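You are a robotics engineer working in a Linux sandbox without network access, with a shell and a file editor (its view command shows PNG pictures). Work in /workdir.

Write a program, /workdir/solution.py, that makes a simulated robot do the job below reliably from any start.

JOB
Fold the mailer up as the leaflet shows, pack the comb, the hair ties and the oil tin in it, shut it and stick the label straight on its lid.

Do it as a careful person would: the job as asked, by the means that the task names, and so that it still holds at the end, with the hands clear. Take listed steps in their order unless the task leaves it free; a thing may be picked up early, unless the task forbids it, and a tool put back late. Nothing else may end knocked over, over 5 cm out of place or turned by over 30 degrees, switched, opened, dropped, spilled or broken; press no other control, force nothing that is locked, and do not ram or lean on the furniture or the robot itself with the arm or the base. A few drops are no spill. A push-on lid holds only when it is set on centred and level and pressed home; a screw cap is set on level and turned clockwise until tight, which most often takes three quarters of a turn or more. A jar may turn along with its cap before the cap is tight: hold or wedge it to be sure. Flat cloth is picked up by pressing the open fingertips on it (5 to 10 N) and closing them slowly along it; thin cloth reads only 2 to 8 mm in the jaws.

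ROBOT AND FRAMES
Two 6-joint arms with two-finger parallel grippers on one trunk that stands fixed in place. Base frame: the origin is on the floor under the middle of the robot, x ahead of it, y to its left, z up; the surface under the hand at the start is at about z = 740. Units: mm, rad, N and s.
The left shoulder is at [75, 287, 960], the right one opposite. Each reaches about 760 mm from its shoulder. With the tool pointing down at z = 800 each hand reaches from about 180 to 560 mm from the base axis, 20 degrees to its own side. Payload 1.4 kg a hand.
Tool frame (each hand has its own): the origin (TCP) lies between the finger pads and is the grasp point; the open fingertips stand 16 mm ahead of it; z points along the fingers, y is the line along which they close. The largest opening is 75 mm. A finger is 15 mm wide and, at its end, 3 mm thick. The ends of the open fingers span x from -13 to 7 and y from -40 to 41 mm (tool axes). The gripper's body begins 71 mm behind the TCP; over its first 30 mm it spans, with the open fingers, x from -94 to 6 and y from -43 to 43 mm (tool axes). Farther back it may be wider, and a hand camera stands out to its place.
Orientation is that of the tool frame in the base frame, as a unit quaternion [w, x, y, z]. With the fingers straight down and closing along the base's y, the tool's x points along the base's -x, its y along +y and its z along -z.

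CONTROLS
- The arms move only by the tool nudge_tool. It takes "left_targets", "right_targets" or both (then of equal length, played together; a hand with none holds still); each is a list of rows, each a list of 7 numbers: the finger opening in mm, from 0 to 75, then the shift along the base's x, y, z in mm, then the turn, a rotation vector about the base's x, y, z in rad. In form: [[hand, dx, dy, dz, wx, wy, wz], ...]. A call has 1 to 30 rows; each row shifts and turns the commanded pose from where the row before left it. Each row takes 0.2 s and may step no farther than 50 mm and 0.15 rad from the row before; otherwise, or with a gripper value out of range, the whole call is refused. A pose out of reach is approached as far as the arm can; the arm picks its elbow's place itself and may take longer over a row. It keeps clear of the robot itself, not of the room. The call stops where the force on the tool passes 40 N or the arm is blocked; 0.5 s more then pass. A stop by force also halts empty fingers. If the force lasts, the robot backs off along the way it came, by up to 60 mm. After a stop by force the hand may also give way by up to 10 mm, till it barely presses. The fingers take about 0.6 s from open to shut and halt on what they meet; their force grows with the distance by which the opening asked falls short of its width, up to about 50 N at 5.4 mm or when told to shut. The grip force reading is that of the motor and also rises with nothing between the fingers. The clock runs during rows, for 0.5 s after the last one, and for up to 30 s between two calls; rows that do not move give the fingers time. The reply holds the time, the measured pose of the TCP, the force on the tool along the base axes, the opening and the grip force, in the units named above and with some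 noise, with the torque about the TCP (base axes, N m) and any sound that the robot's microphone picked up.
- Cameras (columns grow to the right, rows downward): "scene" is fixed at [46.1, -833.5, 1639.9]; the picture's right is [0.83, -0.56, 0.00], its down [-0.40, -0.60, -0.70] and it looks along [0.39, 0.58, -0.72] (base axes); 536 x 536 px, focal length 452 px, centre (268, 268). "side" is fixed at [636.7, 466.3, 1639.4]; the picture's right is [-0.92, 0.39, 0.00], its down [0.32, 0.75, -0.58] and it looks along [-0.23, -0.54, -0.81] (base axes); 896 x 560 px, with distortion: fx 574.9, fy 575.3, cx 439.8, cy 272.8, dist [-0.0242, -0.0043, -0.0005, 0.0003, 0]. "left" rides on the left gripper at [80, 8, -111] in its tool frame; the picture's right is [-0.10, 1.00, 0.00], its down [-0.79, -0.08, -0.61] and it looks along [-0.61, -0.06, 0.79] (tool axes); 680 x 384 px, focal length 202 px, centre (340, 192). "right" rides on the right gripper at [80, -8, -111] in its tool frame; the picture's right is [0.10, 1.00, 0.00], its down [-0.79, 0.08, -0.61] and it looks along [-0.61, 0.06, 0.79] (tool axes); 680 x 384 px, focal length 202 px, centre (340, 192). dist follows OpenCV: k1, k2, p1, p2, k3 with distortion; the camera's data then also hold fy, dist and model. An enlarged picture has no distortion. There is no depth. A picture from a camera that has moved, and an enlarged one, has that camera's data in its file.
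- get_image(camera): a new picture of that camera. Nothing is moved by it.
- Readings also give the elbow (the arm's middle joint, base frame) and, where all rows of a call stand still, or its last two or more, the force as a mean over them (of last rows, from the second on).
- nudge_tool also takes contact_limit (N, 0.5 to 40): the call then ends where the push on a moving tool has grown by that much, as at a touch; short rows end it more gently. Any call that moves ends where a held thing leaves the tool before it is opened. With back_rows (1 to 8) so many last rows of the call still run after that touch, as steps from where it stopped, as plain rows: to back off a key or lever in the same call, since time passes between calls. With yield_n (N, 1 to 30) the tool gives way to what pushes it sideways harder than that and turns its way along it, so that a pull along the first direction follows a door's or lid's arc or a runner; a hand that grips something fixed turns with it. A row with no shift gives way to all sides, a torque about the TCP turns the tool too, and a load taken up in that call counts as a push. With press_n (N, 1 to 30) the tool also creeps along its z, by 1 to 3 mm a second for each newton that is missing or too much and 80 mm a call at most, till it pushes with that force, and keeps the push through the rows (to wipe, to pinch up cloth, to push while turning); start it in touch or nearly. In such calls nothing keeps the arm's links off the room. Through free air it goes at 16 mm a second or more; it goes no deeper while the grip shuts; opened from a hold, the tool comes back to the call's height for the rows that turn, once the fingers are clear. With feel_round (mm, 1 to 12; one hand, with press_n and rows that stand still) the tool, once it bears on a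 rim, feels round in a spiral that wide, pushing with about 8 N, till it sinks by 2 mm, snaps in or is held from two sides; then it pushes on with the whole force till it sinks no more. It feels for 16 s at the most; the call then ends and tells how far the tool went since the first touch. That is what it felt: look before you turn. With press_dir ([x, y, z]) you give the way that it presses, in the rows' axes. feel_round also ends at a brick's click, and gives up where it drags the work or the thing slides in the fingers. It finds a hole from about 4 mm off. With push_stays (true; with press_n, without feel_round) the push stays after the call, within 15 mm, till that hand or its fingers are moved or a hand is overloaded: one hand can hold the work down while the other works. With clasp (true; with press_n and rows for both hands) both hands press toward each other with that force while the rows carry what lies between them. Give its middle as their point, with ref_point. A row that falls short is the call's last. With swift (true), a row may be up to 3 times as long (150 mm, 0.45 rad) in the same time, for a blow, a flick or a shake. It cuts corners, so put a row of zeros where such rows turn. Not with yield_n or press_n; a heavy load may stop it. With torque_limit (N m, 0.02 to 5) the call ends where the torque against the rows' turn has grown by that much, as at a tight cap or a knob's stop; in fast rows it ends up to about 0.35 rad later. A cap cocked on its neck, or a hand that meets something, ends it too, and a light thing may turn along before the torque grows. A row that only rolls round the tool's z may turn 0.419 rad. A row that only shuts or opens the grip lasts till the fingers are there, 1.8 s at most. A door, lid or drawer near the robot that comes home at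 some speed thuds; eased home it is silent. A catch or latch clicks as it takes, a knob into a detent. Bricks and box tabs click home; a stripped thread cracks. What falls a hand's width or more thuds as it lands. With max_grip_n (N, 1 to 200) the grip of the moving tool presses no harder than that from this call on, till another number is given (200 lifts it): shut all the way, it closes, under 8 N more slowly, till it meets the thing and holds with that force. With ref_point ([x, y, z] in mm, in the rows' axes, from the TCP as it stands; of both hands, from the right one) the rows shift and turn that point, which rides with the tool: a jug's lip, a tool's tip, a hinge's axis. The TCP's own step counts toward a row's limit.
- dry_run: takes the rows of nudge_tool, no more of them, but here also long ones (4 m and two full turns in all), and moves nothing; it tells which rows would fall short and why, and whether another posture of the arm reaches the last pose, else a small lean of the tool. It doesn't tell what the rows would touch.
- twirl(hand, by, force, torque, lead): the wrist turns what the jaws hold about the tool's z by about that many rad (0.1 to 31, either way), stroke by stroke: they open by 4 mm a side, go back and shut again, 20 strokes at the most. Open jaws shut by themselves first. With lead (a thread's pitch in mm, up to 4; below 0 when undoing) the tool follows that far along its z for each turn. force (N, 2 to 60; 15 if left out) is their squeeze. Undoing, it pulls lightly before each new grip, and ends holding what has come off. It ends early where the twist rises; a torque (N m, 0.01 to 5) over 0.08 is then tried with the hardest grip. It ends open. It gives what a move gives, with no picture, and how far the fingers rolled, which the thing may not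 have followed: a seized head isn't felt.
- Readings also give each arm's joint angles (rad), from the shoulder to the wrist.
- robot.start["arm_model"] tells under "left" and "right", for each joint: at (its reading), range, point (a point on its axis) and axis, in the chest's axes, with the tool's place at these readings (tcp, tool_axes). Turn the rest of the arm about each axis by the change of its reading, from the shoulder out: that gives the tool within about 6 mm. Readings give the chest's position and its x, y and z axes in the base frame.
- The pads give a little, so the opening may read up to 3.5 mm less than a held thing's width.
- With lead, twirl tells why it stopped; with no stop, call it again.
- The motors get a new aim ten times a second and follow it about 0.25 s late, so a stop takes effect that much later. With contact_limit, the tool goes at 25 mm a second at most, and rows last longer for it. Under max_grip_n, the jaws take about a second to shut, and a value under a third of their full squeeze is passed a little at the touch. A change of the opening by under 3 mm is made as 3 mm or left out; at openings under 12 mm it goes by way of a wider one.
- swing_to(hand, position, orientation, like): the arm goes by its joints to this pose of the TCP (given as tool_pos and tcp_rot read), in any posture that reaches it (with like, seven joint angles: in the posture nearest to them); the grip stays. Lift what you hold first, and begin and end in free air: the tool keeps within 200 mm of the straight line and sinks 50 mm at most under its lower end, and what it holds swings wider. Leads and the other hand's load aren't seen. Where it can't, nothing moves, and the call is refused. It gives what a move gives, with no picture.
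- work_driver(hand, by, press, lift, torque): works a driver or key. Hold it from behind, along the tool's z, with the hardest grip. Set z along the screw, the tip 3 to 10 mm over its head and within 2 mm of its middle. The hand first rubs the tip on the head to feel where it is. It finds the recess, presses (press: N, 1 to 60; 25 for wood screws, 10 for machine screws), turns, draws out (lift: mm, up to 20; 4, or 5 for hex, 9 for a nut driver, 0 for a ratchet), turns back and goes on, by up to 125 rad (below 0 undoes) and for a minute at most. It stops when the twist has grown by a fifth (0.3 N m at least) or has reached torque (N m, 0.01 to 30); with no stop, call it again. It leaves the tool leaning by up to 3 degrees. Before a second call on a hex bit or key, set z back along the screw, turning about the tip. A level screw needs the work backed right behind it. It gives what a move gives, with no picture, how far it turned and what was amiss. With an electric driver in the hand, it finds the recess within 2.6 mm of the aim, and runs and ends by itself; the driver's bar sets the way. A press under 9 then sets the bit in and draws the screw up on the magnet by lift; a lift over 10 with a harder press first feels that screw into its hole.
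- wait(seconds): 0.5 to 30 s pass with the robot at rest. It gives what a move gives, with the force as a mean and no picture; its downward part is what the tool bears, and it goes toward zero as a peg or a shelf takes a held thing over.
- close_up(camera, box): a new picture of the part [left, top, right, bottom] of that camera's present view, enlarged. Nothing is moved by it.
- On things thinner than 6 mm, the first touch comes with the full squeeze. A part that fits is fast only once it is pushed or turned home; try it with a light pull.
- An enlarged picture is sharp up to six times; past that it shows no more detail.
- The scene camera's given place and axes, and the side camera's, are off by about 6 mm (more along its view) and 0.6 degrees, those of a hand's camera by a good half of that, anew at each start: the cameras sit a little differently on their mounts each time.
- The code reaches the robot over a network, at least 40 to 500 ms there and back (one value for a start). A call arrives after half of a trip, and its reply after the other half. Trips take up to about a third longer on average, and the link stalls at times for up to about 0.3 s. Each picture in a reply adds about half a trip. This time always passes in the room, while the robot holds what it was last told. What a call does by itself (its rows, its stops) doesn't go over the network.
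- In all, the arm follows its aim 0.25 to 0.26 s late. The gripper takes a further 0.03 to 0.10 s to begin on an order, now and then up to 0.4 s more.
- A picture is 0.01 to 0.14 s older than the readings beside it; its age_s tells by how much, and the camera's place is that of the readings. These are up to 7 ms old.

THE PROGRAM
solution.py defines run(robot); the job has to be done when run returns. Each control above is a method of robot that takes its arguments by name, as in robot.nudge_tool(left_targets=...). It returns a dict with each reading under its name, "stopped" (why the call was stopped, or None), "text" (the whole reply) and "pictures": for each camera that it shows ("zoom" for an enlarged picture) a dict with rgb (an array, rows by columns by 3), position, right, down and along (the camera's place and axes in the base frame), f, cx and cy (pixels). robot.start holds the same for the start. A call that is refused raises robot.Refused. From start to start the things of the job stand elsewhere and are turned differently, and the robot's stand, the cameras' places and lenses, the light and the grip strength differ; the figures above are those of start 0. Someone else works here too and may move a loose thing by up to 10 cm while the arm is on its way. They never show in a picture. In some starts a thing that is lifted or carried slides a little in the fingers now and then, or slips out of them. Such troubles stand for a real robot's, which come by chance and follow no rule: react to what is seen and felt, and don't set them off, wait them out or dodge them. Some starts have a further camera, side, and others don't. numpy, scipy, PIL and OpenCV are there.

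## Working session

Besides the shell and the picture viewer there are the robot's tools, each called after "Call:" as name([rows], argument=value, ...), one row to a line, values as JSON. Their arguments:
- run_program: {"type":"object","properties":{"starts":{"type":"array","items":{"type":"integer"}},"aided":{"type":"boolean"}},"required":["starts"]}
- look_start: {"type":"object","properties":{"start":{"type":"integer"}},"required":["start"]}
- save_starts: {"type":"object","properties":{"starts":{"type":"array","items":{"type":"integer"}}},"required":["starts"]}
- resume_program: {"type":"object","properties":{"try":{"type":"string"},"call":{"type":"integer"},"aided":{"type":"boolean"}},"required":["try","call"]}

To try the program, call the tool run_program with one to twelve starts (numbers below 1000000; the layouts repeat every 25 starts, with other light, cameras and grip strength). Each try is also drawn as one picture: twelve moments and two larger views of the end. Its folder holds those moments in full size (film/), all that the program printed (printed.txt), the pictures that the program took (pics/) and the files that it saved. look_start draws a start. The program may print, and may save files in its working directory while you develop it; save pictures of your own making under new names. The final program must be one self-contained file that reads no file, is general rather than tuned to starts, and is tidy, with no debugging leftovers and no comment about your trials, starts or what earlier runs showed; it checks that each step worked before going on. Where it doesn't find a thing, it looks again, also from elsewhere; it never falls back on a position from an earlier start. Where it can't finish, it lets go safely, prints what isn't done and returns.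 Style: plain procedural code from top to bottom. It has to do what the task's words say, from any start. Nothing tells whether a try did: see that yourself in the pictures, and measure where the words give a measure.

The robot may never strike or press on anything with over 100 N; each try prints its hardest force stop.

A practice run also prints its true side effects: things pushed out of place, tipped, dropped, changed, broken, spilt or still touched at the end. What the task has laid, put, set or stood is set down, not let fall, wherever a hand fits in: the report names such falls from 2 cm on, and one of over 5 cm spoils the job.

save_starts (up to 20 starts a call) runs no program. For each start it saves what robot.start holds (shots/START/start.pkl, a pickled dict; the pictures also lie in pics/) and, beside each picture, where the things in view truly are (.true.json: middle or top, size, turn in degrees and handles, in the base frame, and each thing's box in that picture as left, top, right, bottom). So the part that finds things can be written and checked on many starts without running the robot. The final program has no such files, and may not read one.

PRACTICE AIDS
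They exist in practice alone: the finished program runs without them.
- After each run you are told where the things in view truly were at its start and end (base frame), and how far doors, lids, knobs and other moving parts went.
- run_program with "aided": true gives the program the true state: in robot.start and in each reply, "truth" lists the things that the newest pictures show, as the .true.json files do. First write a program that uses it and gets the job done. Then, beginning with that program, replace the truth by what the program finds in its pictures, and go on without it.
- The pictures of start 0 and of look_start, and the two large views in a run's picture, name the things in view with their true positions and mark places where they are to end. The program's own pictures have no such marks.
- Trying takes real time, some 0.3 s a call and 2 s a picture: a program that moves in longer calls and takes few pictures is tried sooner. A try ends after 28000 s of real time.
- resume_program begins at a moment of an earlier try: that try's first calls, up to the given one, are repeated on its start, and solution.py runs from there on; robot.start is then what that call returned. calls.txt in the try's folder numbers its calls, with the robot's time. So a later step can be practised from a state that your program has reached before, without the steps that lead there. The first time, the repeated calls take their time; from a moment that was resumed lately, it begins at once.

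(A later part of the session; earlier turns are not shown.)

```bash
cd /workdir && ls && wc dev/*.py
```

```text
__pycache__
dev
old
opt.json
pics
runs
shots
solution.py
start0
tools
view
   55   178  3130 dev/box.py
   22    81  1472 dev/cal.py
    2    54   412 dev/cal22.py
   57   331  5068 dev/dbg.py
    1     0     1 dev/exp.py
   39   203  2881 dev/goods.py
  115   699  8409 dev/j1.py
  220  1029 16552 dev/j2.py
   92   401  6530 dev/j3.py
   65   376  5013 dev/j4.py
   51   166  2379 dev/kin.py
   18    89  1189 dev/main.py
  229   995 13755 dev/mot.py
  112   624  7353 dev/see.py
  151   591 11489 dev/vis.py
 1229  5817 85633 total
```

```bash
cd /workdir && cat dev/mot.py
```

```text
HANDS=('left','right')
SIDE={'left':-1,'right':1}
OTHER={'left':'right','right':'left'}
TABLE=740.
TIP=A(0,0,16)
BIAS=np.radians([0.1,-0.1,-0.25,0.05,0.08,0.08])
PLAY=np.radians([0.14,0.07,0.05,0.05,0.12,0.05])
STIFF=A(80,80,80,10,10,10)*1000
ARM={}; S={}
def band(a,q):
    """Joint friction, as the angle by which each joint trails its command."""
    M,P,X=fk(a,q,True)
    mass=[(1,(P[1]+P[2])/2,1.5),(2,(P[2]+P[3])/2,1.0),(3,(P[3]+P[4])/2,0.45),(4,P[5],0.4),(5,(M@[-35,0,-100,1])[:3],0.7)]
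    load=A([abs(sum(m*(X[j,1]*(p-P[j])[0]-X[j,0]*(p-P[j])[1]) for k,p,m in mass if k>=j)) for j in range(6)])*0.00981
    return np.radians(A(0.3,0.3,0.35,0.72,0.55,0.55)+A(0,0.11,0.11,0.22,0.1,0)*load)
def setup(robot):
    first={name:lens(p,cam_T(p)) for name,p in robot.start['pictures'].items()}
    S.update(robot=robot,r=robot.start,clicks=0,B=None,bends={},blocks=[],goods={},lenses=first,fixes={},slack={})
    for h in HANDS:
        a=ARM[h]=make_arm(robot.start,h); G=pose(robot.start,h)
        a.update(cmd=G,q=a['at'].copy(),qd=a['at'].copy(),lead=np.zeros(6),extra=np.zeros(6),w=75.,sent=75.,push=np.zeros(3),pivot=TIP,lost=False,cal=np.zeros(18),load=[])
        a['cam']=np.linalg.inv(G)@cam_T(robot.start['pictures'][h])
def true_fk(h,q,cal=None):
    a=ARM[h]; c=a['cal'] if cal is None else cal; R=rot(np.radians(c[9:12])); o=a['pt'][0]
    return T(R,o-R@o+c[6:9])@fk(a,q+np.radians(c[:6]))
def true_ik(h,G,q):
    a=ARM[h]; c=a['cal']; R=rot(np.radians(c[9:12])); o=a['pt'][0]; dq=np.radians(c[:6])
    q,e=ik(a,np.linalg.inv(T(R,o-R@o+c[6:9]))@G,q+dq,dq)
    return q-dq,e
def mount(h,cal=None):
    c=ARM[h]['cal'] if cal is None else cal
    return ARM[h]['cam']@T(rot(np.radians(c[15:18])),c[12:15])
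def here(h): return true_fk(h,ARM[h]['q'])
def aim(h): return true_fk(h,ARM[h]['qd'])
def pt(M,p): return np.asarray(p,float)@M[:3,:3].T+M[:3,3]
def mix(Ma,Mb,t,pivot=TIP):
    R=rot(rvec(Mb[:3,:3]@Ma[:3,:3].T)*t)@Ma[:3,:3]
    return T(R,pt(Ma,pivot)*(1-t)+pt(Mb,pivot)*t-R@pivot)
def gap(Ma,Mb): return np.linalg.norm(Ma[:3,3]-Mb[:3,3]),np.linalg.norm(rvec(Mb[:3,:3]@Ma[:3,:3].T))
def take(r):
    S['r']=r
    for h in HANDS: ARM[h]['q']=A(r[h+'_joint angles'])[J]
    S['clicks']+=sum(line.count('click') for line in r['text'].splitlines() if line.startswith('heard'))
    note(r)
def hold(seconds): take(S['robot'].wait(seconds=seconds))
def width(h): return S['r'][h+'_width']
def insist(holds,trouble):
    if not holds: raise RuntimeError(trouble)
def state(h): a=ARM[h]; return a['qd'],a['w'],a['push'],a['pivot']
def rows_to(states):
    """Rows that take the hands to these states (joints, opening, push, its point), allowing for friction and load."""
    steps={}
    for h,(q,w,push,pivot) in states.items():
        a=ARM[h]; b=band(a,q)
        a['extra']*=np.exp(-np.abs(q-a['qd'])/0.03)
        a.update(lead=np.clip(a['lead']+8*(q-a['qd'])/b,-1,1),qd=q,push=push,pivot=pivot)
        if abs(w-a['sent'])>=3 or w==a['w']: a['sent']=w
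        M,P,X=fk(a,q,True); give=np.cross(X,pt(M,pivot)-P)@push/STIFF
        G=fk(a,np.clip(q+a['lead']*b+BIAS+a['extra']+give,a['lo']+0.012,a['hi']-0.012))
        steps[h]=np.r_[G[:3,3]-a['cmd'][:3,3],rvec(G[:3,:3]@a['cmd'][:3,:3].T)]; a.update(cmd=G,w=w)
    k=int(max(max(np.linalg.norm(s[:3])/49,np.linalg.norm(s[3:])/0.147) for s in steps.values()))+1
    return [{h:[float(ARM[h]['sent']),*map(float,s/k)] for h,s in steps.items()}]*k
def play(tracks,rest=2,**limits):
    """Plays the hands' tracks of states. After a jolt has stopped them, it takes them up again, twice at most."""
    count=max(map(len,tracks.values()))+rest; i=jolts=0; rows=[]
    while i<count or rows:
        while i<count and len(rows)<30:
            rows+=[(i,row) for row in rows_to({h:t[min(i,len(t)-1)] for h,t in tracks.items()})]; i+=1
        sent,rows=rows[:30],rows[30:]
        r=S['robot'].nudge_tool(**{h+'_targets':[row[h] for _,row in sent] for h in tracks},**limits); take(r)
        short=re.search(r'out of reach[^\n]*?row (\d+)',r['text'])
        if not r['stopped'] and not short: continue
        found=short or re.search(r'row (\d+)',r['stopped']); k=min(int(found[1]),len(sent)) if found else len(sent)
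        idle={h:[state(h)] for h in HANDS if h not in tracks}
        for h in HANDS if r['stopped'] else tracks:
            a=ARM[h]; G=pose(r,h)
            if not r['stopped']:
                G=a['cmd'].copy(); a['lost']=True
                for _,row in reversed(sent[k:]+rows): G=T(rot(row[h][4:]).T@G[:3,:3],G[:3,3]-row[h][1:4])
            a.update(cmd=G,qd=a['q'].copy(),lead=np.zeros(6),extra=np.zeros(6),push=np.zeros(3))
        jolts+=1
        if jolts>2 or 'contact_limit' in limits: return False
        i=sent[k-1][0]; rows=[]
        if r['stopped']: tracks={**tracks,**idle}
        else: i=min(i+1,count-1)
        for t in (0.25,0.5,0.75) if r['stopped'] else ():
            now={h:v[min(i,len(v)-1)] for h,v in tracks.items()}
            rows+=[(i,row) for row in rows_to({h:(ARM[h]['q']+(q-ARM[h]['q'])*t,w,push*t,pivot) for h,(q,w,push,pivot) in now.items()})]
    return True
def way(G,w=None,push=(0,0,0),pivot=TIP):
    """A waypoint: tool pose, opening, force to bear with, and the tool point that travels straight."""
    return dict(G=G,w=w,push=A(push),pivot=A(pivot))
def move(speed=30,rest=2,limits={},**paths):
    """Moves the hands through their waypoints, at so many mm a row."""
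    paths={h:[way(aim(h),ARM[h]['w'],ARM[h]['push'])]+(p if isinstance(p,list) else [p]) for h,p in paths.items()}
    tracks={h:[] for h in paths}; count=max(map(len,paths.values()))
    for p in paths.values(): p+=[p[-1]]*(count-len(p))
    for i in range(count-1):
        n=1
        for p in paths.values():
            a,b=p[i],p[i+1]; b=p[i+1]=dict(b,w=a['w'] if b['w'] is None else b['w'])
            far=np.linalg.norm(pt(a['G'],b['pivot'])-pt(b['G'],b['pivot']))
            n=max(n,int(np.ceil(max(far/speed,gap(a['G'],b['G'])[1]/min(0.12,speed*0.008),np.linalg.norm(a['push']-b['push'])/4))))
        for h,p in paths.items():
            a,b=p[i],p[i+1]
            for t in np.arange(1,n+1)/n:
                q,e=true_ik(h,mix(a['G'],b['G'],t,b['pivot']),tracks[h][-1][0] if tracks[h] else ARM[h]['qd'])
                tracks[h].append((q,a['w']+(b['w']-a['w'])*t,a['push']+(b['push']-a['push'])*t,b['pivot']))
            if e>2: say('IK short',h,e,b['G'][:3,3],np.degrees(q)) #dbg
            insist(e<20,f'the {h} hand cannot reach its work')
    return play(tracks,rest,**limits)
def solve(h,G):
    """Joint angles for a pose, elbow up, and what is left of the miss."""
    best=None
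    for seed in [ARM[h]['qd']]+[A(0.7,0.7,1.3,0.8,1.57,roll) for roll in (0.7,-1.5,1.9)]:
        q,e=true_ik(h,G,seed)
        if best is None or e<best[1]: best=q,e
        if e<1: break
    return best
def resync(h):
    """After a row has fallen short, puts the commanded pose back where it is reckoned to be."""
    a=ARM[h]
    if not a['lost']: return
    G=fk(a,a['q']); x,y,z,w=Rot.from_matrix(G[:3,:3]).as_quat()
    try: take(S['robot'].swing_to(hand=h,position=G[:3,3].tolist(),orientation=[w,x,y,z],like=list(S['r'][h+'_joint angles'])))
    except S['robot'].Refused: return
    a.update(cmd=G,qd=a['q'].copy(),lead=np.zeros(6),extra=np.zeros(6),lost=False)
def spheres(h,Q,w):
    """Balls (middle, radius) that cover hand and arm, for each row of joint angles."""
    M,P,X=fk(ARM[h],Q+np.radians(ARM[h]['cal'][:6]),True)
    parts=[(x,s*y,z,r) for s in (1,-1) for x,y,z,r in ((0,w/2,13,5),(-6,w/2+2,-2,11),(-16,w/2+4,-24,21),(-20,20,-66,28),(-68,20,-66,28))]
    parts=A(parts+[(-44,0,z,32) for z in (-105,-135,-165)]+[(20,0,-115,8),(50,0,-115,8),(82,-8*SIDE[h],-116,22)]+ARM[h]['load'])
    C=np.einsum('nij,kj->kni',M[:,:3,:3],parts[:,:3])+M[:,:3,3]
    motor=X[4]*np.sign(((P[4]-C[12])*X[4]).sum(-1,keepdims=True))
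    links=[C[12]+motor*45,C[12]+motor*62]+[P[2]+(P[3]-P[2])*k for k in np.linspace(0,1,7)]
    return np.concatenate([C,A(links)]).transpose(1,0,2),np.r_[parts[:,3],[34]*len(links)]
def arm_balls():
    """Balls (x, y, z, radius) that roughly fill both arms as they stand."""
    balls=[]
    for h in HANDS:
        q=ARM[h]['q']; middles,radii=spheres(h,q[None],ARM[h]['w']); P=fk(ARM[h],q,True)[1]
        balls+=[*np.c_[middles[0],radii*0.9],*((*p,34) for p in np.linspace(P[1],P[2],8))]
    return balls
PLATFORM=np.eye(4),(-500,-900,0),(157,900,845)
def distance(C,blocks):
    """How far points are from these blocks (frame, low corner, high corner)."""
    local=[((C-M[:3,3])@M[:3,:3],lo,hi) for M,lo,hi in blocks]
    return np.min([np.linalg.norm(L-np.clip(L,lo,hi),axis=-1) for L,lo,hi in local],0)
def room(h,Q,w):
    """How far the arm stays from the mailer, the table, the robot and the feeder, for each row of joint angles."""
    C,r=spheres(h,Q,w); o=OTHER[h]; D,s=spheres(o,ARM[o]['q'][None],ARM[o]['w'])
    card=[] if S['B'] is None else [(M,(*p[3].min(0),0),(*p[3].max(0),3)) for M,p in zip(panel_frames(S['B'],S['bends']),PANELS.values())]
    d=np.min([distance(C,[PLATFORM])-18,distance(C,[PLATFORM]+card+S['blocks']),C[...,2]-TABLE-15],0)
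    return (np.minimum(d,(np.linalg.norm(C[:,:,None]-D[0],axis=-1)-s).min(-1)-10)-r).min(1)
def reachable(h,*waypoints):
    """Whether the arm gets to these waypoints with its joints off their stops, clear of the platform and the feeder."""
    a=ARM[h]
    for wp in waypoints:
        outward=unit((wp['G'][:3,3]-a['pt'][0])*(1,1,0)); q,e=solve(h,wp['G'])
        if e>1 or np.minimum(q-a['lo'],a['hi']-q).min()<0.07 or true_ik(h,T(None,outward*12)@wp['G'],q)[1]>1: return False
        C,r=spheres(h,q[None],wp['w'] or 0)
        if (np.minimum(distance(C,[PLATFORM])-18,distance(C,[PLATFORM]+S['blocks']))-r)[0,10:].min()<10: return False
    return True
def joint_line(points):
    steps=[int(np.ceil((np.abs(b-a)/A(.08,.08,.1,.13,.13,.14)).max()))+1 for a,b in zip(points,points[1:])]
    return np.vstack([np.linspace(a,b,n+1)[1:] for a,b,n in zip(points,points[1:],steps)])
def route(h,q1,w):
    """Joint angles that lead to q1 round all that stands in the way."""
    a=ARM[h]; q0=a['qd']; ends=room(h,A([q0,q1]),w); luck=np.random.default_rng(0)
    def cost(via):
        Q=joint_line([q0,*via,q1]); gone=np.cumsum(np.abs(np.diff(np.vstack([q0,Q]),axis=0))@A(1,1,1,.6,.6,.3))
        wanted=np.minimum(np.minimum(ends[0]+45*gone,ends[1]+45*(gone[-1]-gone))-3,30)
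        return np.maximum(wanted-room(h,Q,w),0).max(),gone[-1]
    via=np.linspace(q0,q1,4)[1:3]; best=cost(via)
    for i in range(700 if best[0] else 0):
        trial=np.clip(via+luck.normal(size=(2,6))*luck.choice([.04,.12,.3])*(luck.random((2,6))<.5),a['lo']+.12,a['hi']-.12); c=cost(trial)
        if c[0]+3*c[1]<best[0]+3*best[1]: via,best=trial,c
        if i>300 and best[0]<1: break
    if i_dbg(best): say('route',h,A(best),ends) #dbg
    return joint_line([q0,*via,q1])
def i_dbg(b): return b[0]>3 #dbg
def swing(rest=1,**goals):
    """Takes each hand in turn to a waypoint in free air."""
    for h,goal in goals.items():
        resync(h); q,e=solve(h,goal['G']); a=ARM[h]; w=a['w'] if goal['w'] is None else goal['w']
        if e>2: say('IK short',h,e,goal['G'][:3,3],np.degrees(q)) #dbg
        insist(e<20,f'the {h} hand cannot reach its work')
        if np.abs(q-a['q']).max()<0.03 and abs(w-a['w'])<3: continue
        play({h:[(q,w,np.zeros(3),TIP) for q in route(h,q,max(w,a['w']))]},rest)
        a['lost']|=bool(gap(here(h),aim(h))[0]>8)
        if a['lost']:
            say('RESYNC',gap(here(h),aim(h))[0]) #dbg
            resync(h); move(**{h:goal})
def grip(h,w,force=200,rest=4):
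    a=ARM[h]; play({h:[(a['qd'],w,a['push'],a['pivot'])]},rest,max_grip_n=force)
    return width(h)
def trim(*hands,tol=1.2,tries=3):
    """Works off what friction has left between the hands and their aims."""
    for _ in range(tries):
        off=[h for h in hands if gap(here(h),aim(h))[0]>tol]
        if not off: return
        for h in off:
            a=ARM[h]; e=a['qd']-a['q']; big=np.abs(e)>np.radians([0.08,0.1,0.1,0.2,0.25,0.4])
            a['extra']=np.where(big,np.where(e*a['lead']>0,a['extra']+0.8*e,0),a['extra']); a['lead']=np.where(big,np.sign(e),a['lead'])
        play({h:[state(h)] for h in off},2)
def tool(z,x):
    z=unit(z); x=unit(A(x)-z*(z@A(x))); return A([x,np.cross(z,x),z]).T
def lean(azimuth,tilt):
    """The direction that points to this azimuth, so many degrees off straight down."""
    a,t=np.radians([azimuth,tilt]); return A(np.cos(a)*np.sin(t),np.sin(a)*np.sin(t),-np.cos(t))
def toward(azimuth): return lean(azimuth,90)
def hand(F,p,z,x,w=0,finger=None,push=(0,0,0)):
    """A waypoint in frame F, which may be mirrored: fingertips at p, pointing along z, camera toward x.
    With finger, the fingertip that lies toward that direction goes to p."""
    R=tool(F[:3,:3]@A(z),F[:3,:3]@A(x)); pivot=TIP
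    if finger is not None: pivot=A(0,np.sign(R[:,1]@F[:3,:3]@A(finger))*w/2,16)
    return way(T(R,pt(F,p)-R@pivot),w,F[:3,:3]@A(push),pivot)
def shifted(wp,by,**changes): return dict(wp,G=T(None,by)@wp['G'],**{'push':np.zeros(3),**changes})
def rise(by,speed,*hands): move(speed,0,**{h:way(T(None,(0,0,by))@aim(h)) for h in hands})
def lift_off(*hands,by=70): rise(4,8,*hands); rise(by,20,*hands)
WORLD=T(None,(0,0,TABLE))
def mirror(B,s): return B@np.diag([s,1,1,1.])
def station(x,y,yaw): return T(Rz(yaw),(x,y,TABLE))
def between(B0,B1,t): return mix(B0,B1,np.clip(t,0,1),np.zeros(3))
def offset(F0,F1):
    """How far apart two frames on the table are, in mm and degrees."""
    return np.linalg.norm(F1[:2,3]-F0[:2,3]),abs(heading(F0[:3,:3].T@F1[:3,0]))
REST={'left':way(T(Rz(-20)@DOWN,(300,330,960))),'right':way(T(Rz(20)@DOWN,(280,-300,960)))}
def withdraw(*hands): swing(**{h:REST[h] for h in hands})
```

```bash
cd /workdir && cat dev/j2.py
```

```text
CREASE=0.021
def against(B,name,bends,p,angle,z,x,rest=0):
    """The waypoint that holds a panel at this angle against its crease, with the fingertips on its outer face at p."""
    _,at,out,outline=PANELS[name]; F=panel_frame(name,{**bends,name:angle}); length=np.ptp(outline@A(out[1],-out[0]))
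    force=CREASE*length*np.clip(angle-rest,0,0.4*angle+8.4)/((A(p)-at)@out)
    return hand(B,pt(F,(*p,-2.5)),z,x,push=F[:3,2]*force)
def along(plan,angle):
    """A plan's other columns, at this value of its first."""
    plan=A(plan); return [np.interp(angle,plan[:,0],column) for column in plan.T[1:]]
def anchor(h,p,z,x,w,force):
    """Pins the blank to the table with one hand."""
    swing(**{h:hand(S['B'],(*p,83),z,x,w)}); g=hand(look(),(*p,3),z,x,w)
    move(15,0,**{h:shifted(g,(0,0,7))}); move(3,1,**{h:[g,dict(g,push=A(0,0,-force))]}); rep('anchor',h)
def lever_front():
    """One finger bears on the base, the other takes the front wall's edge by friction, and the hand rolls about the first."""
    h='left'
    def at(roll,w,push=26): return hand(S['B'],(0,min(-48,w-117.5),3),lean(-90,roll),toward(180),w,(0,1,0),(0,0,-push))
    swing(2,left=shifted(at(-3,75),(0,0,60))); look(); g=at(-3,75,0)
    move(12,2,left=[shifted(g,(0,0,40)),shifted(g,(0,0,9))]); trim(h); move(3,0,left=[g,at(-3,75)])
    move(3,2,left=[at(-3,w) for w in (72,69,66)]); move(2,1,left=at(1,66)); rp('lifted',h); w=max(grip(h,44,13,2)-3,54); rp('grip',h)
    move(3,1,left=[dict(at(roll,w,push),w=44) for roll,w,push in ((14,w,26),(28,55,22),(42,54,18))]); rp('rolled',h); hold(7)
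    grip(h,62,200,0); move(8,0,left=[way(mix(aim(h),g['G'],0.15,g['pivot']),62,pivot=g['pivot']),shifted(g,(0,0,70),w=75)])
def push_front(rest):
    """Gets a fingertip under the lifted front wall and pushes it upright."""
    anchor('left',(50,40),lean(-50,30),toward(180),0,18); B=look(); low=np.clip(48*np.sin(np.radians(rest))-2,8,20); edge=-59-65*np.cos(np.radians(rest))
    def free(y,z,x=78): return hand(B,(x,y,z),lean(85,30),toward(-5))
    def push(a,rest=rest): return against(B,'front',{},(78,-116),a,lean(85,30+a/9),toward(-5),rest)
    swing(right=free(edge-13,70)); move(10,1,right=[free(edge-13,low),free(edge+1,low)]); rep('under','right')
    move(6,1,right=[push(a) for a in np.linspace(rest+6,102,8)]); rep('pushed','right'); hold(4)
    move(10,0,right=[push(a,60) for a in (80,60,45)]+[free(-125,35),free(-125,100,85)]); lift_off('left'); withdraw('right')
def overbend_front(rest,top):
    """Pinches the front wall and bends it well over, so that it springs back upright."""
    h='left'; B1,B2=bench(340,70,-42),bench(365,50,-55); rest+=4
    def pinch(B,a,w=0,r=40,down=0): return dict(hand(B@panel_frame('front',{'front':a}),(25,-59-r,1.5),(0,1,0),(-1,0,0),w),push=A(0,0,-down))
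    swing(2,left=pinch(S['B'],rest,50,105)); B=look(); move(10,2,left=[pinch(B,rest,50,90),pinch(B,rest,50)]); rep('round',h)
    if grip(h,0,200,3)>1.2:
        move(8,1,left=[pinch(between(B,B1,1.6*t),a,down=max(0,a-90)/12) for t in np.linspace(.2,1,5) for a in [rest+t*(135-rest)]]); rep('135',h)
        move(5,2,left=pinch(B1,top,down=9)); rep('top',h); hold(8); rep('held',h); say('hand angle',np.degrees(np.arccos((B1[:3,:3].T@here(h)[:3,2])[1])))
        move(8,2,left=[pinch(B1,135,down=3),pinch(B1,115,down=1),pinch(B1,92),pinch(B2,90)]); S['B']=B=B2; rest=90
        S['bends'].update({('front ear',s):-14 for s in (1,-1)})
    grip(h,40,200,1); move(15,0,left=pinch(B,rest,40,110)); rep('off',h)
def raise_front():
    """Stands the front wall up."""
    angle,top=0,152
    for _ in range(22):
        if angle<14: slide(bench(375,50,-50)); withdraw('right'); lever_front(); angle=bend('front',18,10,'right')
        elif angle<42: push_front(angle); angle=bend('front',48,14,'right')
        elif angle<85 and top<158: overbend_front(angle,top); angle=bend('front',80,12,'right'); top+=3*(angle>75)
        else: break
    insist(angle>82,'the front wall will not stand')
def on_wall(F,w=0,down=0,up=0):
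    """The grip on the front wall, near the end that is away from the work."""
    return shifted(hand(F@T(None,(0,-59,0))@T(Rx(2)),(-58,0,42),lean(0,22),toward(180),w),(0,0,up),push=A(0,0,-down))
def take_wall(h):
    """Takes hold of the mailer by its front wall."""
    for _ in range(4):
        swing(2,**{h:on_wall(mirror(S['B'],-SIDE[h]),44,up=60)}); F=mirror(look(),-SIDE[h])
        move(12,2,**{h:[on_wall(F,44,up=45),on_wall(F,44)]})
        if 1.2<grip(h,0,200,2)<6: return rep('wall',h)
        leave_wall(h); look(free=(h,),reach=15)
    raise RuntimeError('the front wall cannot be gripped')
def leave_wall(h):
    move(8,0,**{h:way(aim(h))}); grip(h,36,200,1); move(15,0,**{h:way(aim(h)@T(None,(0,0,-50)))})
def drag(h,B1,down=0):
    """Draws the mailer by its front wall to a place, and holds it down there."""
    B=S['B']; move(12,3,**{h:[on_wall(mirror(between(B,B1,t),-SIDE[h]),up=5) for t in (0,0.25,0.5,0.75,1)]}); S['B']=B1
    move(4,2,**{h:[on_wall(mirror(B1,-SIDE[h]),down=force) for force in (0,down)]})
    rep('dragged',h)
def bring(h,B1,down=0):
    """Takes the front wall in this hand and draws the mailer to a place."""
    withdraw(OTHER[h]); take_wall(h); drag(h,B1,down)
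def tipped(F,angle,edge): return F@T(None,(-edge,0,0))@T(Ry(-angle))@T(None,(edge,0,0))
def pull_back(rest):
    """Tips the blank so that the lid's left wing comes off the table, and pulls the back wall up by that wing."""
    h='left'; bring('right',bench(354,55,-52)); F=mirror(look(free=('left',)),-1); U=tipped(F,8,150); held=mirror(bench(354,55,-52),-1)
    def pinch(wall,wing,twist,w=0,out=0): return hand(F@panel_frame(('wing',1),{'back':wall,('wing',1):wing}),(120+out,193,1.5),Rz(twist)@A(-1,0,0),Rz(twist)@A(0,-1,0),w)
    def pull(wall,wing,twist,rest=0):
        g=pinch(wall,wing,twist); M=F@panel_frame('back',{'back':wall})
        return dict(g,push=M[:3,2]*np.clip((wall-rest)*0.06,0,2.6),pivot=pt(np.linalg.inv(g['G'])@M,(120,124,1.5)))
    move(8,1,right=on_wall(tipped(held,8,150))); rep('tipped','right')
    g=hand(U@panel_frame('back',{'back':rest}),(122,193,4),lean(180,73),toward(-90),40); away=F[:3,0]
    swing(left=shifted(g,away*50+(0,0,60))); move(12,2,left=[shifted(g,away*45+(0,0,8)),g]); rep('round',h)
    if not 1.2<grip(h,0,15,3)<6:
        grip(h,40,200,1); move(12,1,left=shifted(g,away*55+(0,0,10))); move(8,1,right=on_wall(held)); return leave_wall('right')
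    move(8,1,right=on_wall(held),left=pinch(max(8,rest),22,0)); rep('down',h); leave_wall('right')
    S['bends'].update({'back':max(8,rest),('wing',-1):22}); anchor('right',(-58,21),lean(144,35),toward(-11),0,18); F=mirror(look(),-1)
    move(8,1,left=[pull(*k) for k in ((30,16,0),(45,10,7),(60,5,15),(75,0,22),(92,-2,28)) if k[0]>rest]); hold(6); rep('raised',h)
    move(8,1,left=[pull(70,2,20,50),pull(50,6,10,50)]); grip(h,30,200,1); move(10,1,left=pinch(50,6,10,30,60)); rep('let go',h)
    lift_off('right',by=90); S['bends']['wing',-1]=9
BEHIND=((45,-47,66,.45),(60,-48,64,.3),(75,-50,60,.1),(90,-50,55,0),(110,-45,45,0),(130,-45,35,0),(150,-45,25,0))
def overbend_back(sink):
    """Pins the blank, gets a fingertip behind the back wall and presses that well over, until the tip has sunk so far."""
    h='left'; anchor('right',(199,-8),lean(0,0),toward(-90),58,25); B=look()
    def free(p,az,tilt,dip=0): return hand(B,p,lean(az,tilt),toward(az-90)-(0,0,dip))
    def push(a,rest=44,down=0):
        az,tilt,dip=along(BEHIND,a); g=against(B,'back',{},(np.interp(a,(48,62),(-50,20)),116),a,lean(az,tilt),toward(az-90)-(0,0,dip),rest)
        return dict(g,push=g['push']-A(0,0,down+np.interp(a,(60,90,120),(0,1.2,0))))
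    swing(left=free((-190,150,60),-10,65))
    move(10,1,left=[free((-170,140,24),-10,62),free((-120,130,24),-28,63,.25),free((-80,116,28),-40,65,.45),free((-50,104,32),-47,66,.45)]); rep('under',h)
    move(6,2,left=[push(a) for a in (49,55,62)]); rep('slid',h)
    move(6,1,left=[push(a,down=max(0,a-110)/12) for a in (*range(70,140,10),139)]); rep('pushed',h)
    if math.dist(pt(here(h),TIP),pt(aim(h),TIP))<22:
        move(6,2,left=push(143,down=12)); rep('press',h); level=pt(here(h),TIP)[2]
        for down in np.arange(14,22,0.7):
            move(6,2,left=push(143,down=down))
            if level-pt(here(h),TIP)[2]>sink: break
        rep('press %d'%down,h); move(6,1,left=push(148,down=5)); hold(12); rep('held',h)
        S['bends'].update({('back ear',s):-12 for s in (1,-1)})
    move(10,1,left=[push(a,88) for a in (135,120,100,85,70)]); move(15,0,left=free((-150,140,60),-25,60)); rise(120,30,h); lift_off('right'); rep('done',h)
def raise_back():
    """Stands the back wall up, with the lid on it."""
    angle,sink=0,5.3
    for _ in range(6):
        if angle<35: pull_back(angle); angle=bend('back',35,15,'right')
        elif angle<80:
            if offset(S['B'],bench(354,55,-52))[0]>25: bring('right',bench(354,55,-52)); leave_wall('right')
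            overbend_back(sink); angle=bend('back',78,14,'right'); sink+=angle>70
        else: break
    insist(angle>76,'the back wall will not stand'); look({(end+' ear',s):(-10,6) for end in ('front','back') for s in (1,-1)})
EARS={('back','right'):((358,150,-105),42,22,((-22,192,64,-60),(5,192,64,-63),(25,190,63,-70),(45,187,62,-70),(65,180,62,-60),(85,170,62,-45),(105,160,56,-30),(125,150,50,-30),(145,140,50,-42))),
      ('back','left'):((375,-70,-75),42,22,((-22,190,62,-48),(5,190,62,-48),(25,182,57,-48),(45,172,52,-46),(65,162,50,-45),(85,160,50,-32),(105,160,50,-30),(125,150,50,-30),(145,150,55,-30)))}
FRONT_EAR=40,34,((-30,160,40,-15),(10,162,42,-13),(45,170,45,-7),(80,180,45,0),(115,185,45,4),(150,190,42,7))
ROLL_AT={'right':(378,130,-90),'left':(385,-65,-88)}
EARS.update({('front',h):(ROLL_AT[h],*FRONT_EAR) for h in HANDS})
def slant(az,tilt,roll):
    """Pointing direction and camera side: at no roll the camera hangs under the hand."""
    z=lean(az,tilt); return z,rot(z*np.radians(roll))@lean(az,tilt-90)
def sweep_ear(h,end,top):
    """Pushes an ear round with a fingertip, well past square, while the other hand holds the mailer."""
    _,r,u,plan=EARS[end,h]; F=mirror(S['B'],SIDE[h]); back=end=='back'; walls={'front':88,'back':np.clip(S['bends']['back'],82,88)}
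    def tip(a,rest=0,out=0,up=0):
        g=against(F,(end+' ear',1),walls,(95+r+out,(59+u)*(1 if back else -1)),a,*slant(*along(plan,a)),rest)
        return shifted(g,(0,0,up*back),push=g['push'])
    first=min(plan[0][0],S['bends'][end+' ear',SIDE[h]]-12)
    swing(**{h:tip(first-6,out=28)}); move(12,1,**{h:tip(first)}); rep('at',h)
    move(7,1,**{h:[tip(a,up=np.interp(a,(-10,40,90,130),(0,6,4,-3))) for a in np.linspace(10,top,12)]}); hold(7); rep('held',h)
    move(7,1,**{h:[tip(a,88,up=up) for a,up in ((130,-8),(110,-13),(92,-13))]})
    move(10,0,**{h:[tip(72,88,up=-8),shifted(tip(72,88),F[:3,0]*25+(0,0,10))]}); rep('off',h)
def fold_ears(h):
    """Folds in the two ears on this hand's side; the other hand is left holding the front wall."""
    withdraw(h); take_wall(OTHER[h])
    for end in ('back','front'):
        name=end+' ear',SIDE[h]; drag(OTHER[h],bench(*EARS[end,h][0]),14); look(free=(h,))
        for top in (142,147,152):
            sweep_ear(h,end,top); S['bends'][name]=88; withdraw(h)
            if bend(name,87,42)>76: break
        insist(S['bends'][name]>70,f'the {h} {end} ear will not stay in'); S['bends'][name]=88
def clear_wing(h):
    """Pushes a wing that leans forward back in line with the lid."""
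    F=mirror(S['B'],SIDE[h])
    def tip(y,x=135): return hand(F,(x,y,138),lean(125,55),toward(-60))
    swing(**{h:tip(20,150)}); move(8,2,**{h:[tip(45),tip(76)]}); hold(5); move(8,1,**{h:[tip(45),tip(30,160)]}); S['bends']['wing',SIDE[h]]=0
CURL=((8,8,50,12),(20,25,50,12),(35,45,42,12),(50,60,25,25),(65,70,5,60),(78,85,0,75),(86,105,0,75),(88,122,0,66))
def side_bends(s,outer,top,inner): return {('outer',s):outer,('top',s):top,('inner',s):inner}
def curl_side(h):
    """Tips the mailer, gets a finger under the side's far end and rolls it up and over the ears."""
    o=OTHER[h]; F=mirror(S['B'],SIDE[h]); R=Rx(27); held=mirror(bench(*ROLL_AT[h]),SIDE[h])
    def finger(outer,over,tilt,w):
        M=panel_frame(('inner',1),side_bends(1,outer,over/2,over/2))
        return hand(F,pt(M,(218,-26,-2)),R@lean(180,tilt),R@toward(-90),w,(-1,0,1),M[:3,2]*min(2.5,over/50))
    g=finger(*CURL[0]); swing(**{h:shifted(g,F[:3,0]*40+(0,0,45))}); move(8,1,**{o:on_wall(tipped(held,8.5,100))}); rep('tipped',o)
    move(12,2,**{h:[shifted(g,F[:3,0]*30),g]}); rep('under',h)
    move(8,1,**{o:on_wall(held,down=12)}); rep('down',h); F=mirror(look({n:(a,5) for n,a in side_bends(SIDE[h],8,1,1).items()}),SIDE[h])
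    move(6,1,**{h:[finger(*k) for k in CURL[1:]]}); rep('curled',h); S['bends'].update(side_bends(SIDE[h],88,65,65))
def curl_again(h):
    """Rolls a side that has sprung open back over the ears: the outer finger raises it, then the inner one comes down on it."""
    F=mirror(S['B'],SIDE[h]); first=S['bends']['outer',SIDE[h]]-8
    def finger(outer,tilt,w,out=0):
        M=panel_frame(('outer',1),{('outer',1):outer})
        return hand(F,pt(M,(152,-20,-2-out)),Rx(24)@lean(180,tilt),Rx(24)@toward(-90),w,(1,0,0),M[:3,2]*1.5*(out==0))
    swing(**{h:shifted(finger(first,40,75,8),(0,0,50))}); move(8,1,**{h:finger(first,40,75,8)}); rp('at',h)
    move(5,1,**{h:[finger(*k) for k in ((first+8,40,75),(72,36,75),(88,32,70),(89,15,58),(89,0,48))]}); rp('again',h)
    S['bends'].update(side_bends(SIDE[h],88,65,65))
def right_wall(h):
    """Pinches the folded back ear and draws the back wall upright by it."""
    F=mirror(S['B'],SIDE[h]); sag=np.clip(S['bends']['back'],74,86)
    def pinch(wall,w,up=0,down=0):
        R=Rx(wall-54); p=pt(panel_frame(('back ear',1),{'back':wall,('back ear',1):90}),(135,91,1.5))
        return hand(F,p+R@A(0,0,up),R@lean(0,0),R@toward(-90),w,push=(0,0,-down))
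    swing(**{h:pinch(sag,40,60)}); move(8,2,**{h:pinch(sag,40)}); rp('round',h)
    if 1.2<grip(h,0,200,2)<6: rp('got',h); move(4,2,**{h:[pinch(90,0),pinch(92,0,down=4)]}); rp('righted',h); hold(3); move(4,1,**{h:pinch(90,0)})
    grip(h,30,200,1); rp('open',h); move(10,0,**{h:pinch(90,30,60)}); rp('off',h)
def lock_side(h):
    """Shuts the hand on the rolled side while it slides down it, which takes the tabs to their slots, and draws them in."""
    F=mirror(look(),SIDE[h]); home=S['clicks']+2
    def astride(w,z,down=0,out=0): return hand(F,(100+out,-20,z),Rx(24)@lean(0,0),Rx(24)@toward(-90),w,(1,0,0),(0,0,-down))
    move(5,1,**{h:astride(45,48)}); rp('a',h)
    move(3,2,**{h:[astride(34,38,3),astride(29,18,3)]}); rp('b',h)
    move(2,3,**{h:[astride(24,13,4),astride(15,11,4),dict(astride(10,11,4),w=0)]}); rp('squeezed',h)
    move(4,2,**{h:[astride(11,14),astride(11,38)]}); rp('up',h); move(3,3,**{h:dict(astride(10,38),w=7.7)})
    for z,down in ((32,8),(28,14),(24,18),(20,20)):
        if S['clicks']>=home or pt(here(h),TIP)[2]<TABLE+12: break
        move(2,1,**{h:dict(astride(10,z,down),w=7.7)})
    rp('slid %d'%down,h); move(3,1,**{h:way(here(h),7.7)})
    move(6,2,**{h:[astride(24,24,out=7),astride(70,30,out=40)]}); rise(65,15,h); rp('risen',h)
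def press_side(h,y):
    """Presses on the side's top until its tabs click home."""
    F=mirror(S['B'],SIDE[h])
    def top(z,force=0): return hand(F,(91,y,z),Rx(18)@lean(180,35),toward(-70),push=(0,0,-force))
    move(15,0,**{h:top(95)}); move(8,2,**{h:top(76)}); move(3,2,**{h:[top(70,1),top(68,17)]}); rep('pressed',h); hold(2)
    move(8,1,**{h:[top(70),top(110)]})
def roll_side(h):
    """Rolls one side over its ears and locks it, while the other hand holds the front wall."""
    s=SIDE[h]; home=S['clicks']+2; sprung={('outer',s):(70,16),('top',s):(55,16),('inner',s):(75,14)}
    if S['bends']['back']<87: right_wall(h); bend('back',85,4)
    if S['bends'].get(('wing',s),0)>3: clear_wing(h); look()
    for attempt in range(3):
        if attempt: look(sprung); curl_again(h)
        else: curl_side(h)
        lock_side(h)
        if S['clicks']>=home: S['bends'].update(side_bends(s,90,90,90)); look()
        else: look(sprung)
        for y in (-20,5,-28) if S['bends']['outer',s]>80 else ():
            press_side(h,y)
            if S['clicks']>=home: break
        if S['clicks']>=home: break
    insist(S['clicks']>=home,f'the {h} side does not lock'); S['bends'].update({'back':90,**side_bends(s,90,90,90)})
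    leave_wall(OTHER[h]); withdraw(h); insist(bend(('outer',s),85,12,h)>82,f'the {h} side does not stay locked')
def fold_sides():
    for h in ('right','left'): fold_ears(h); roll_side(h)
```

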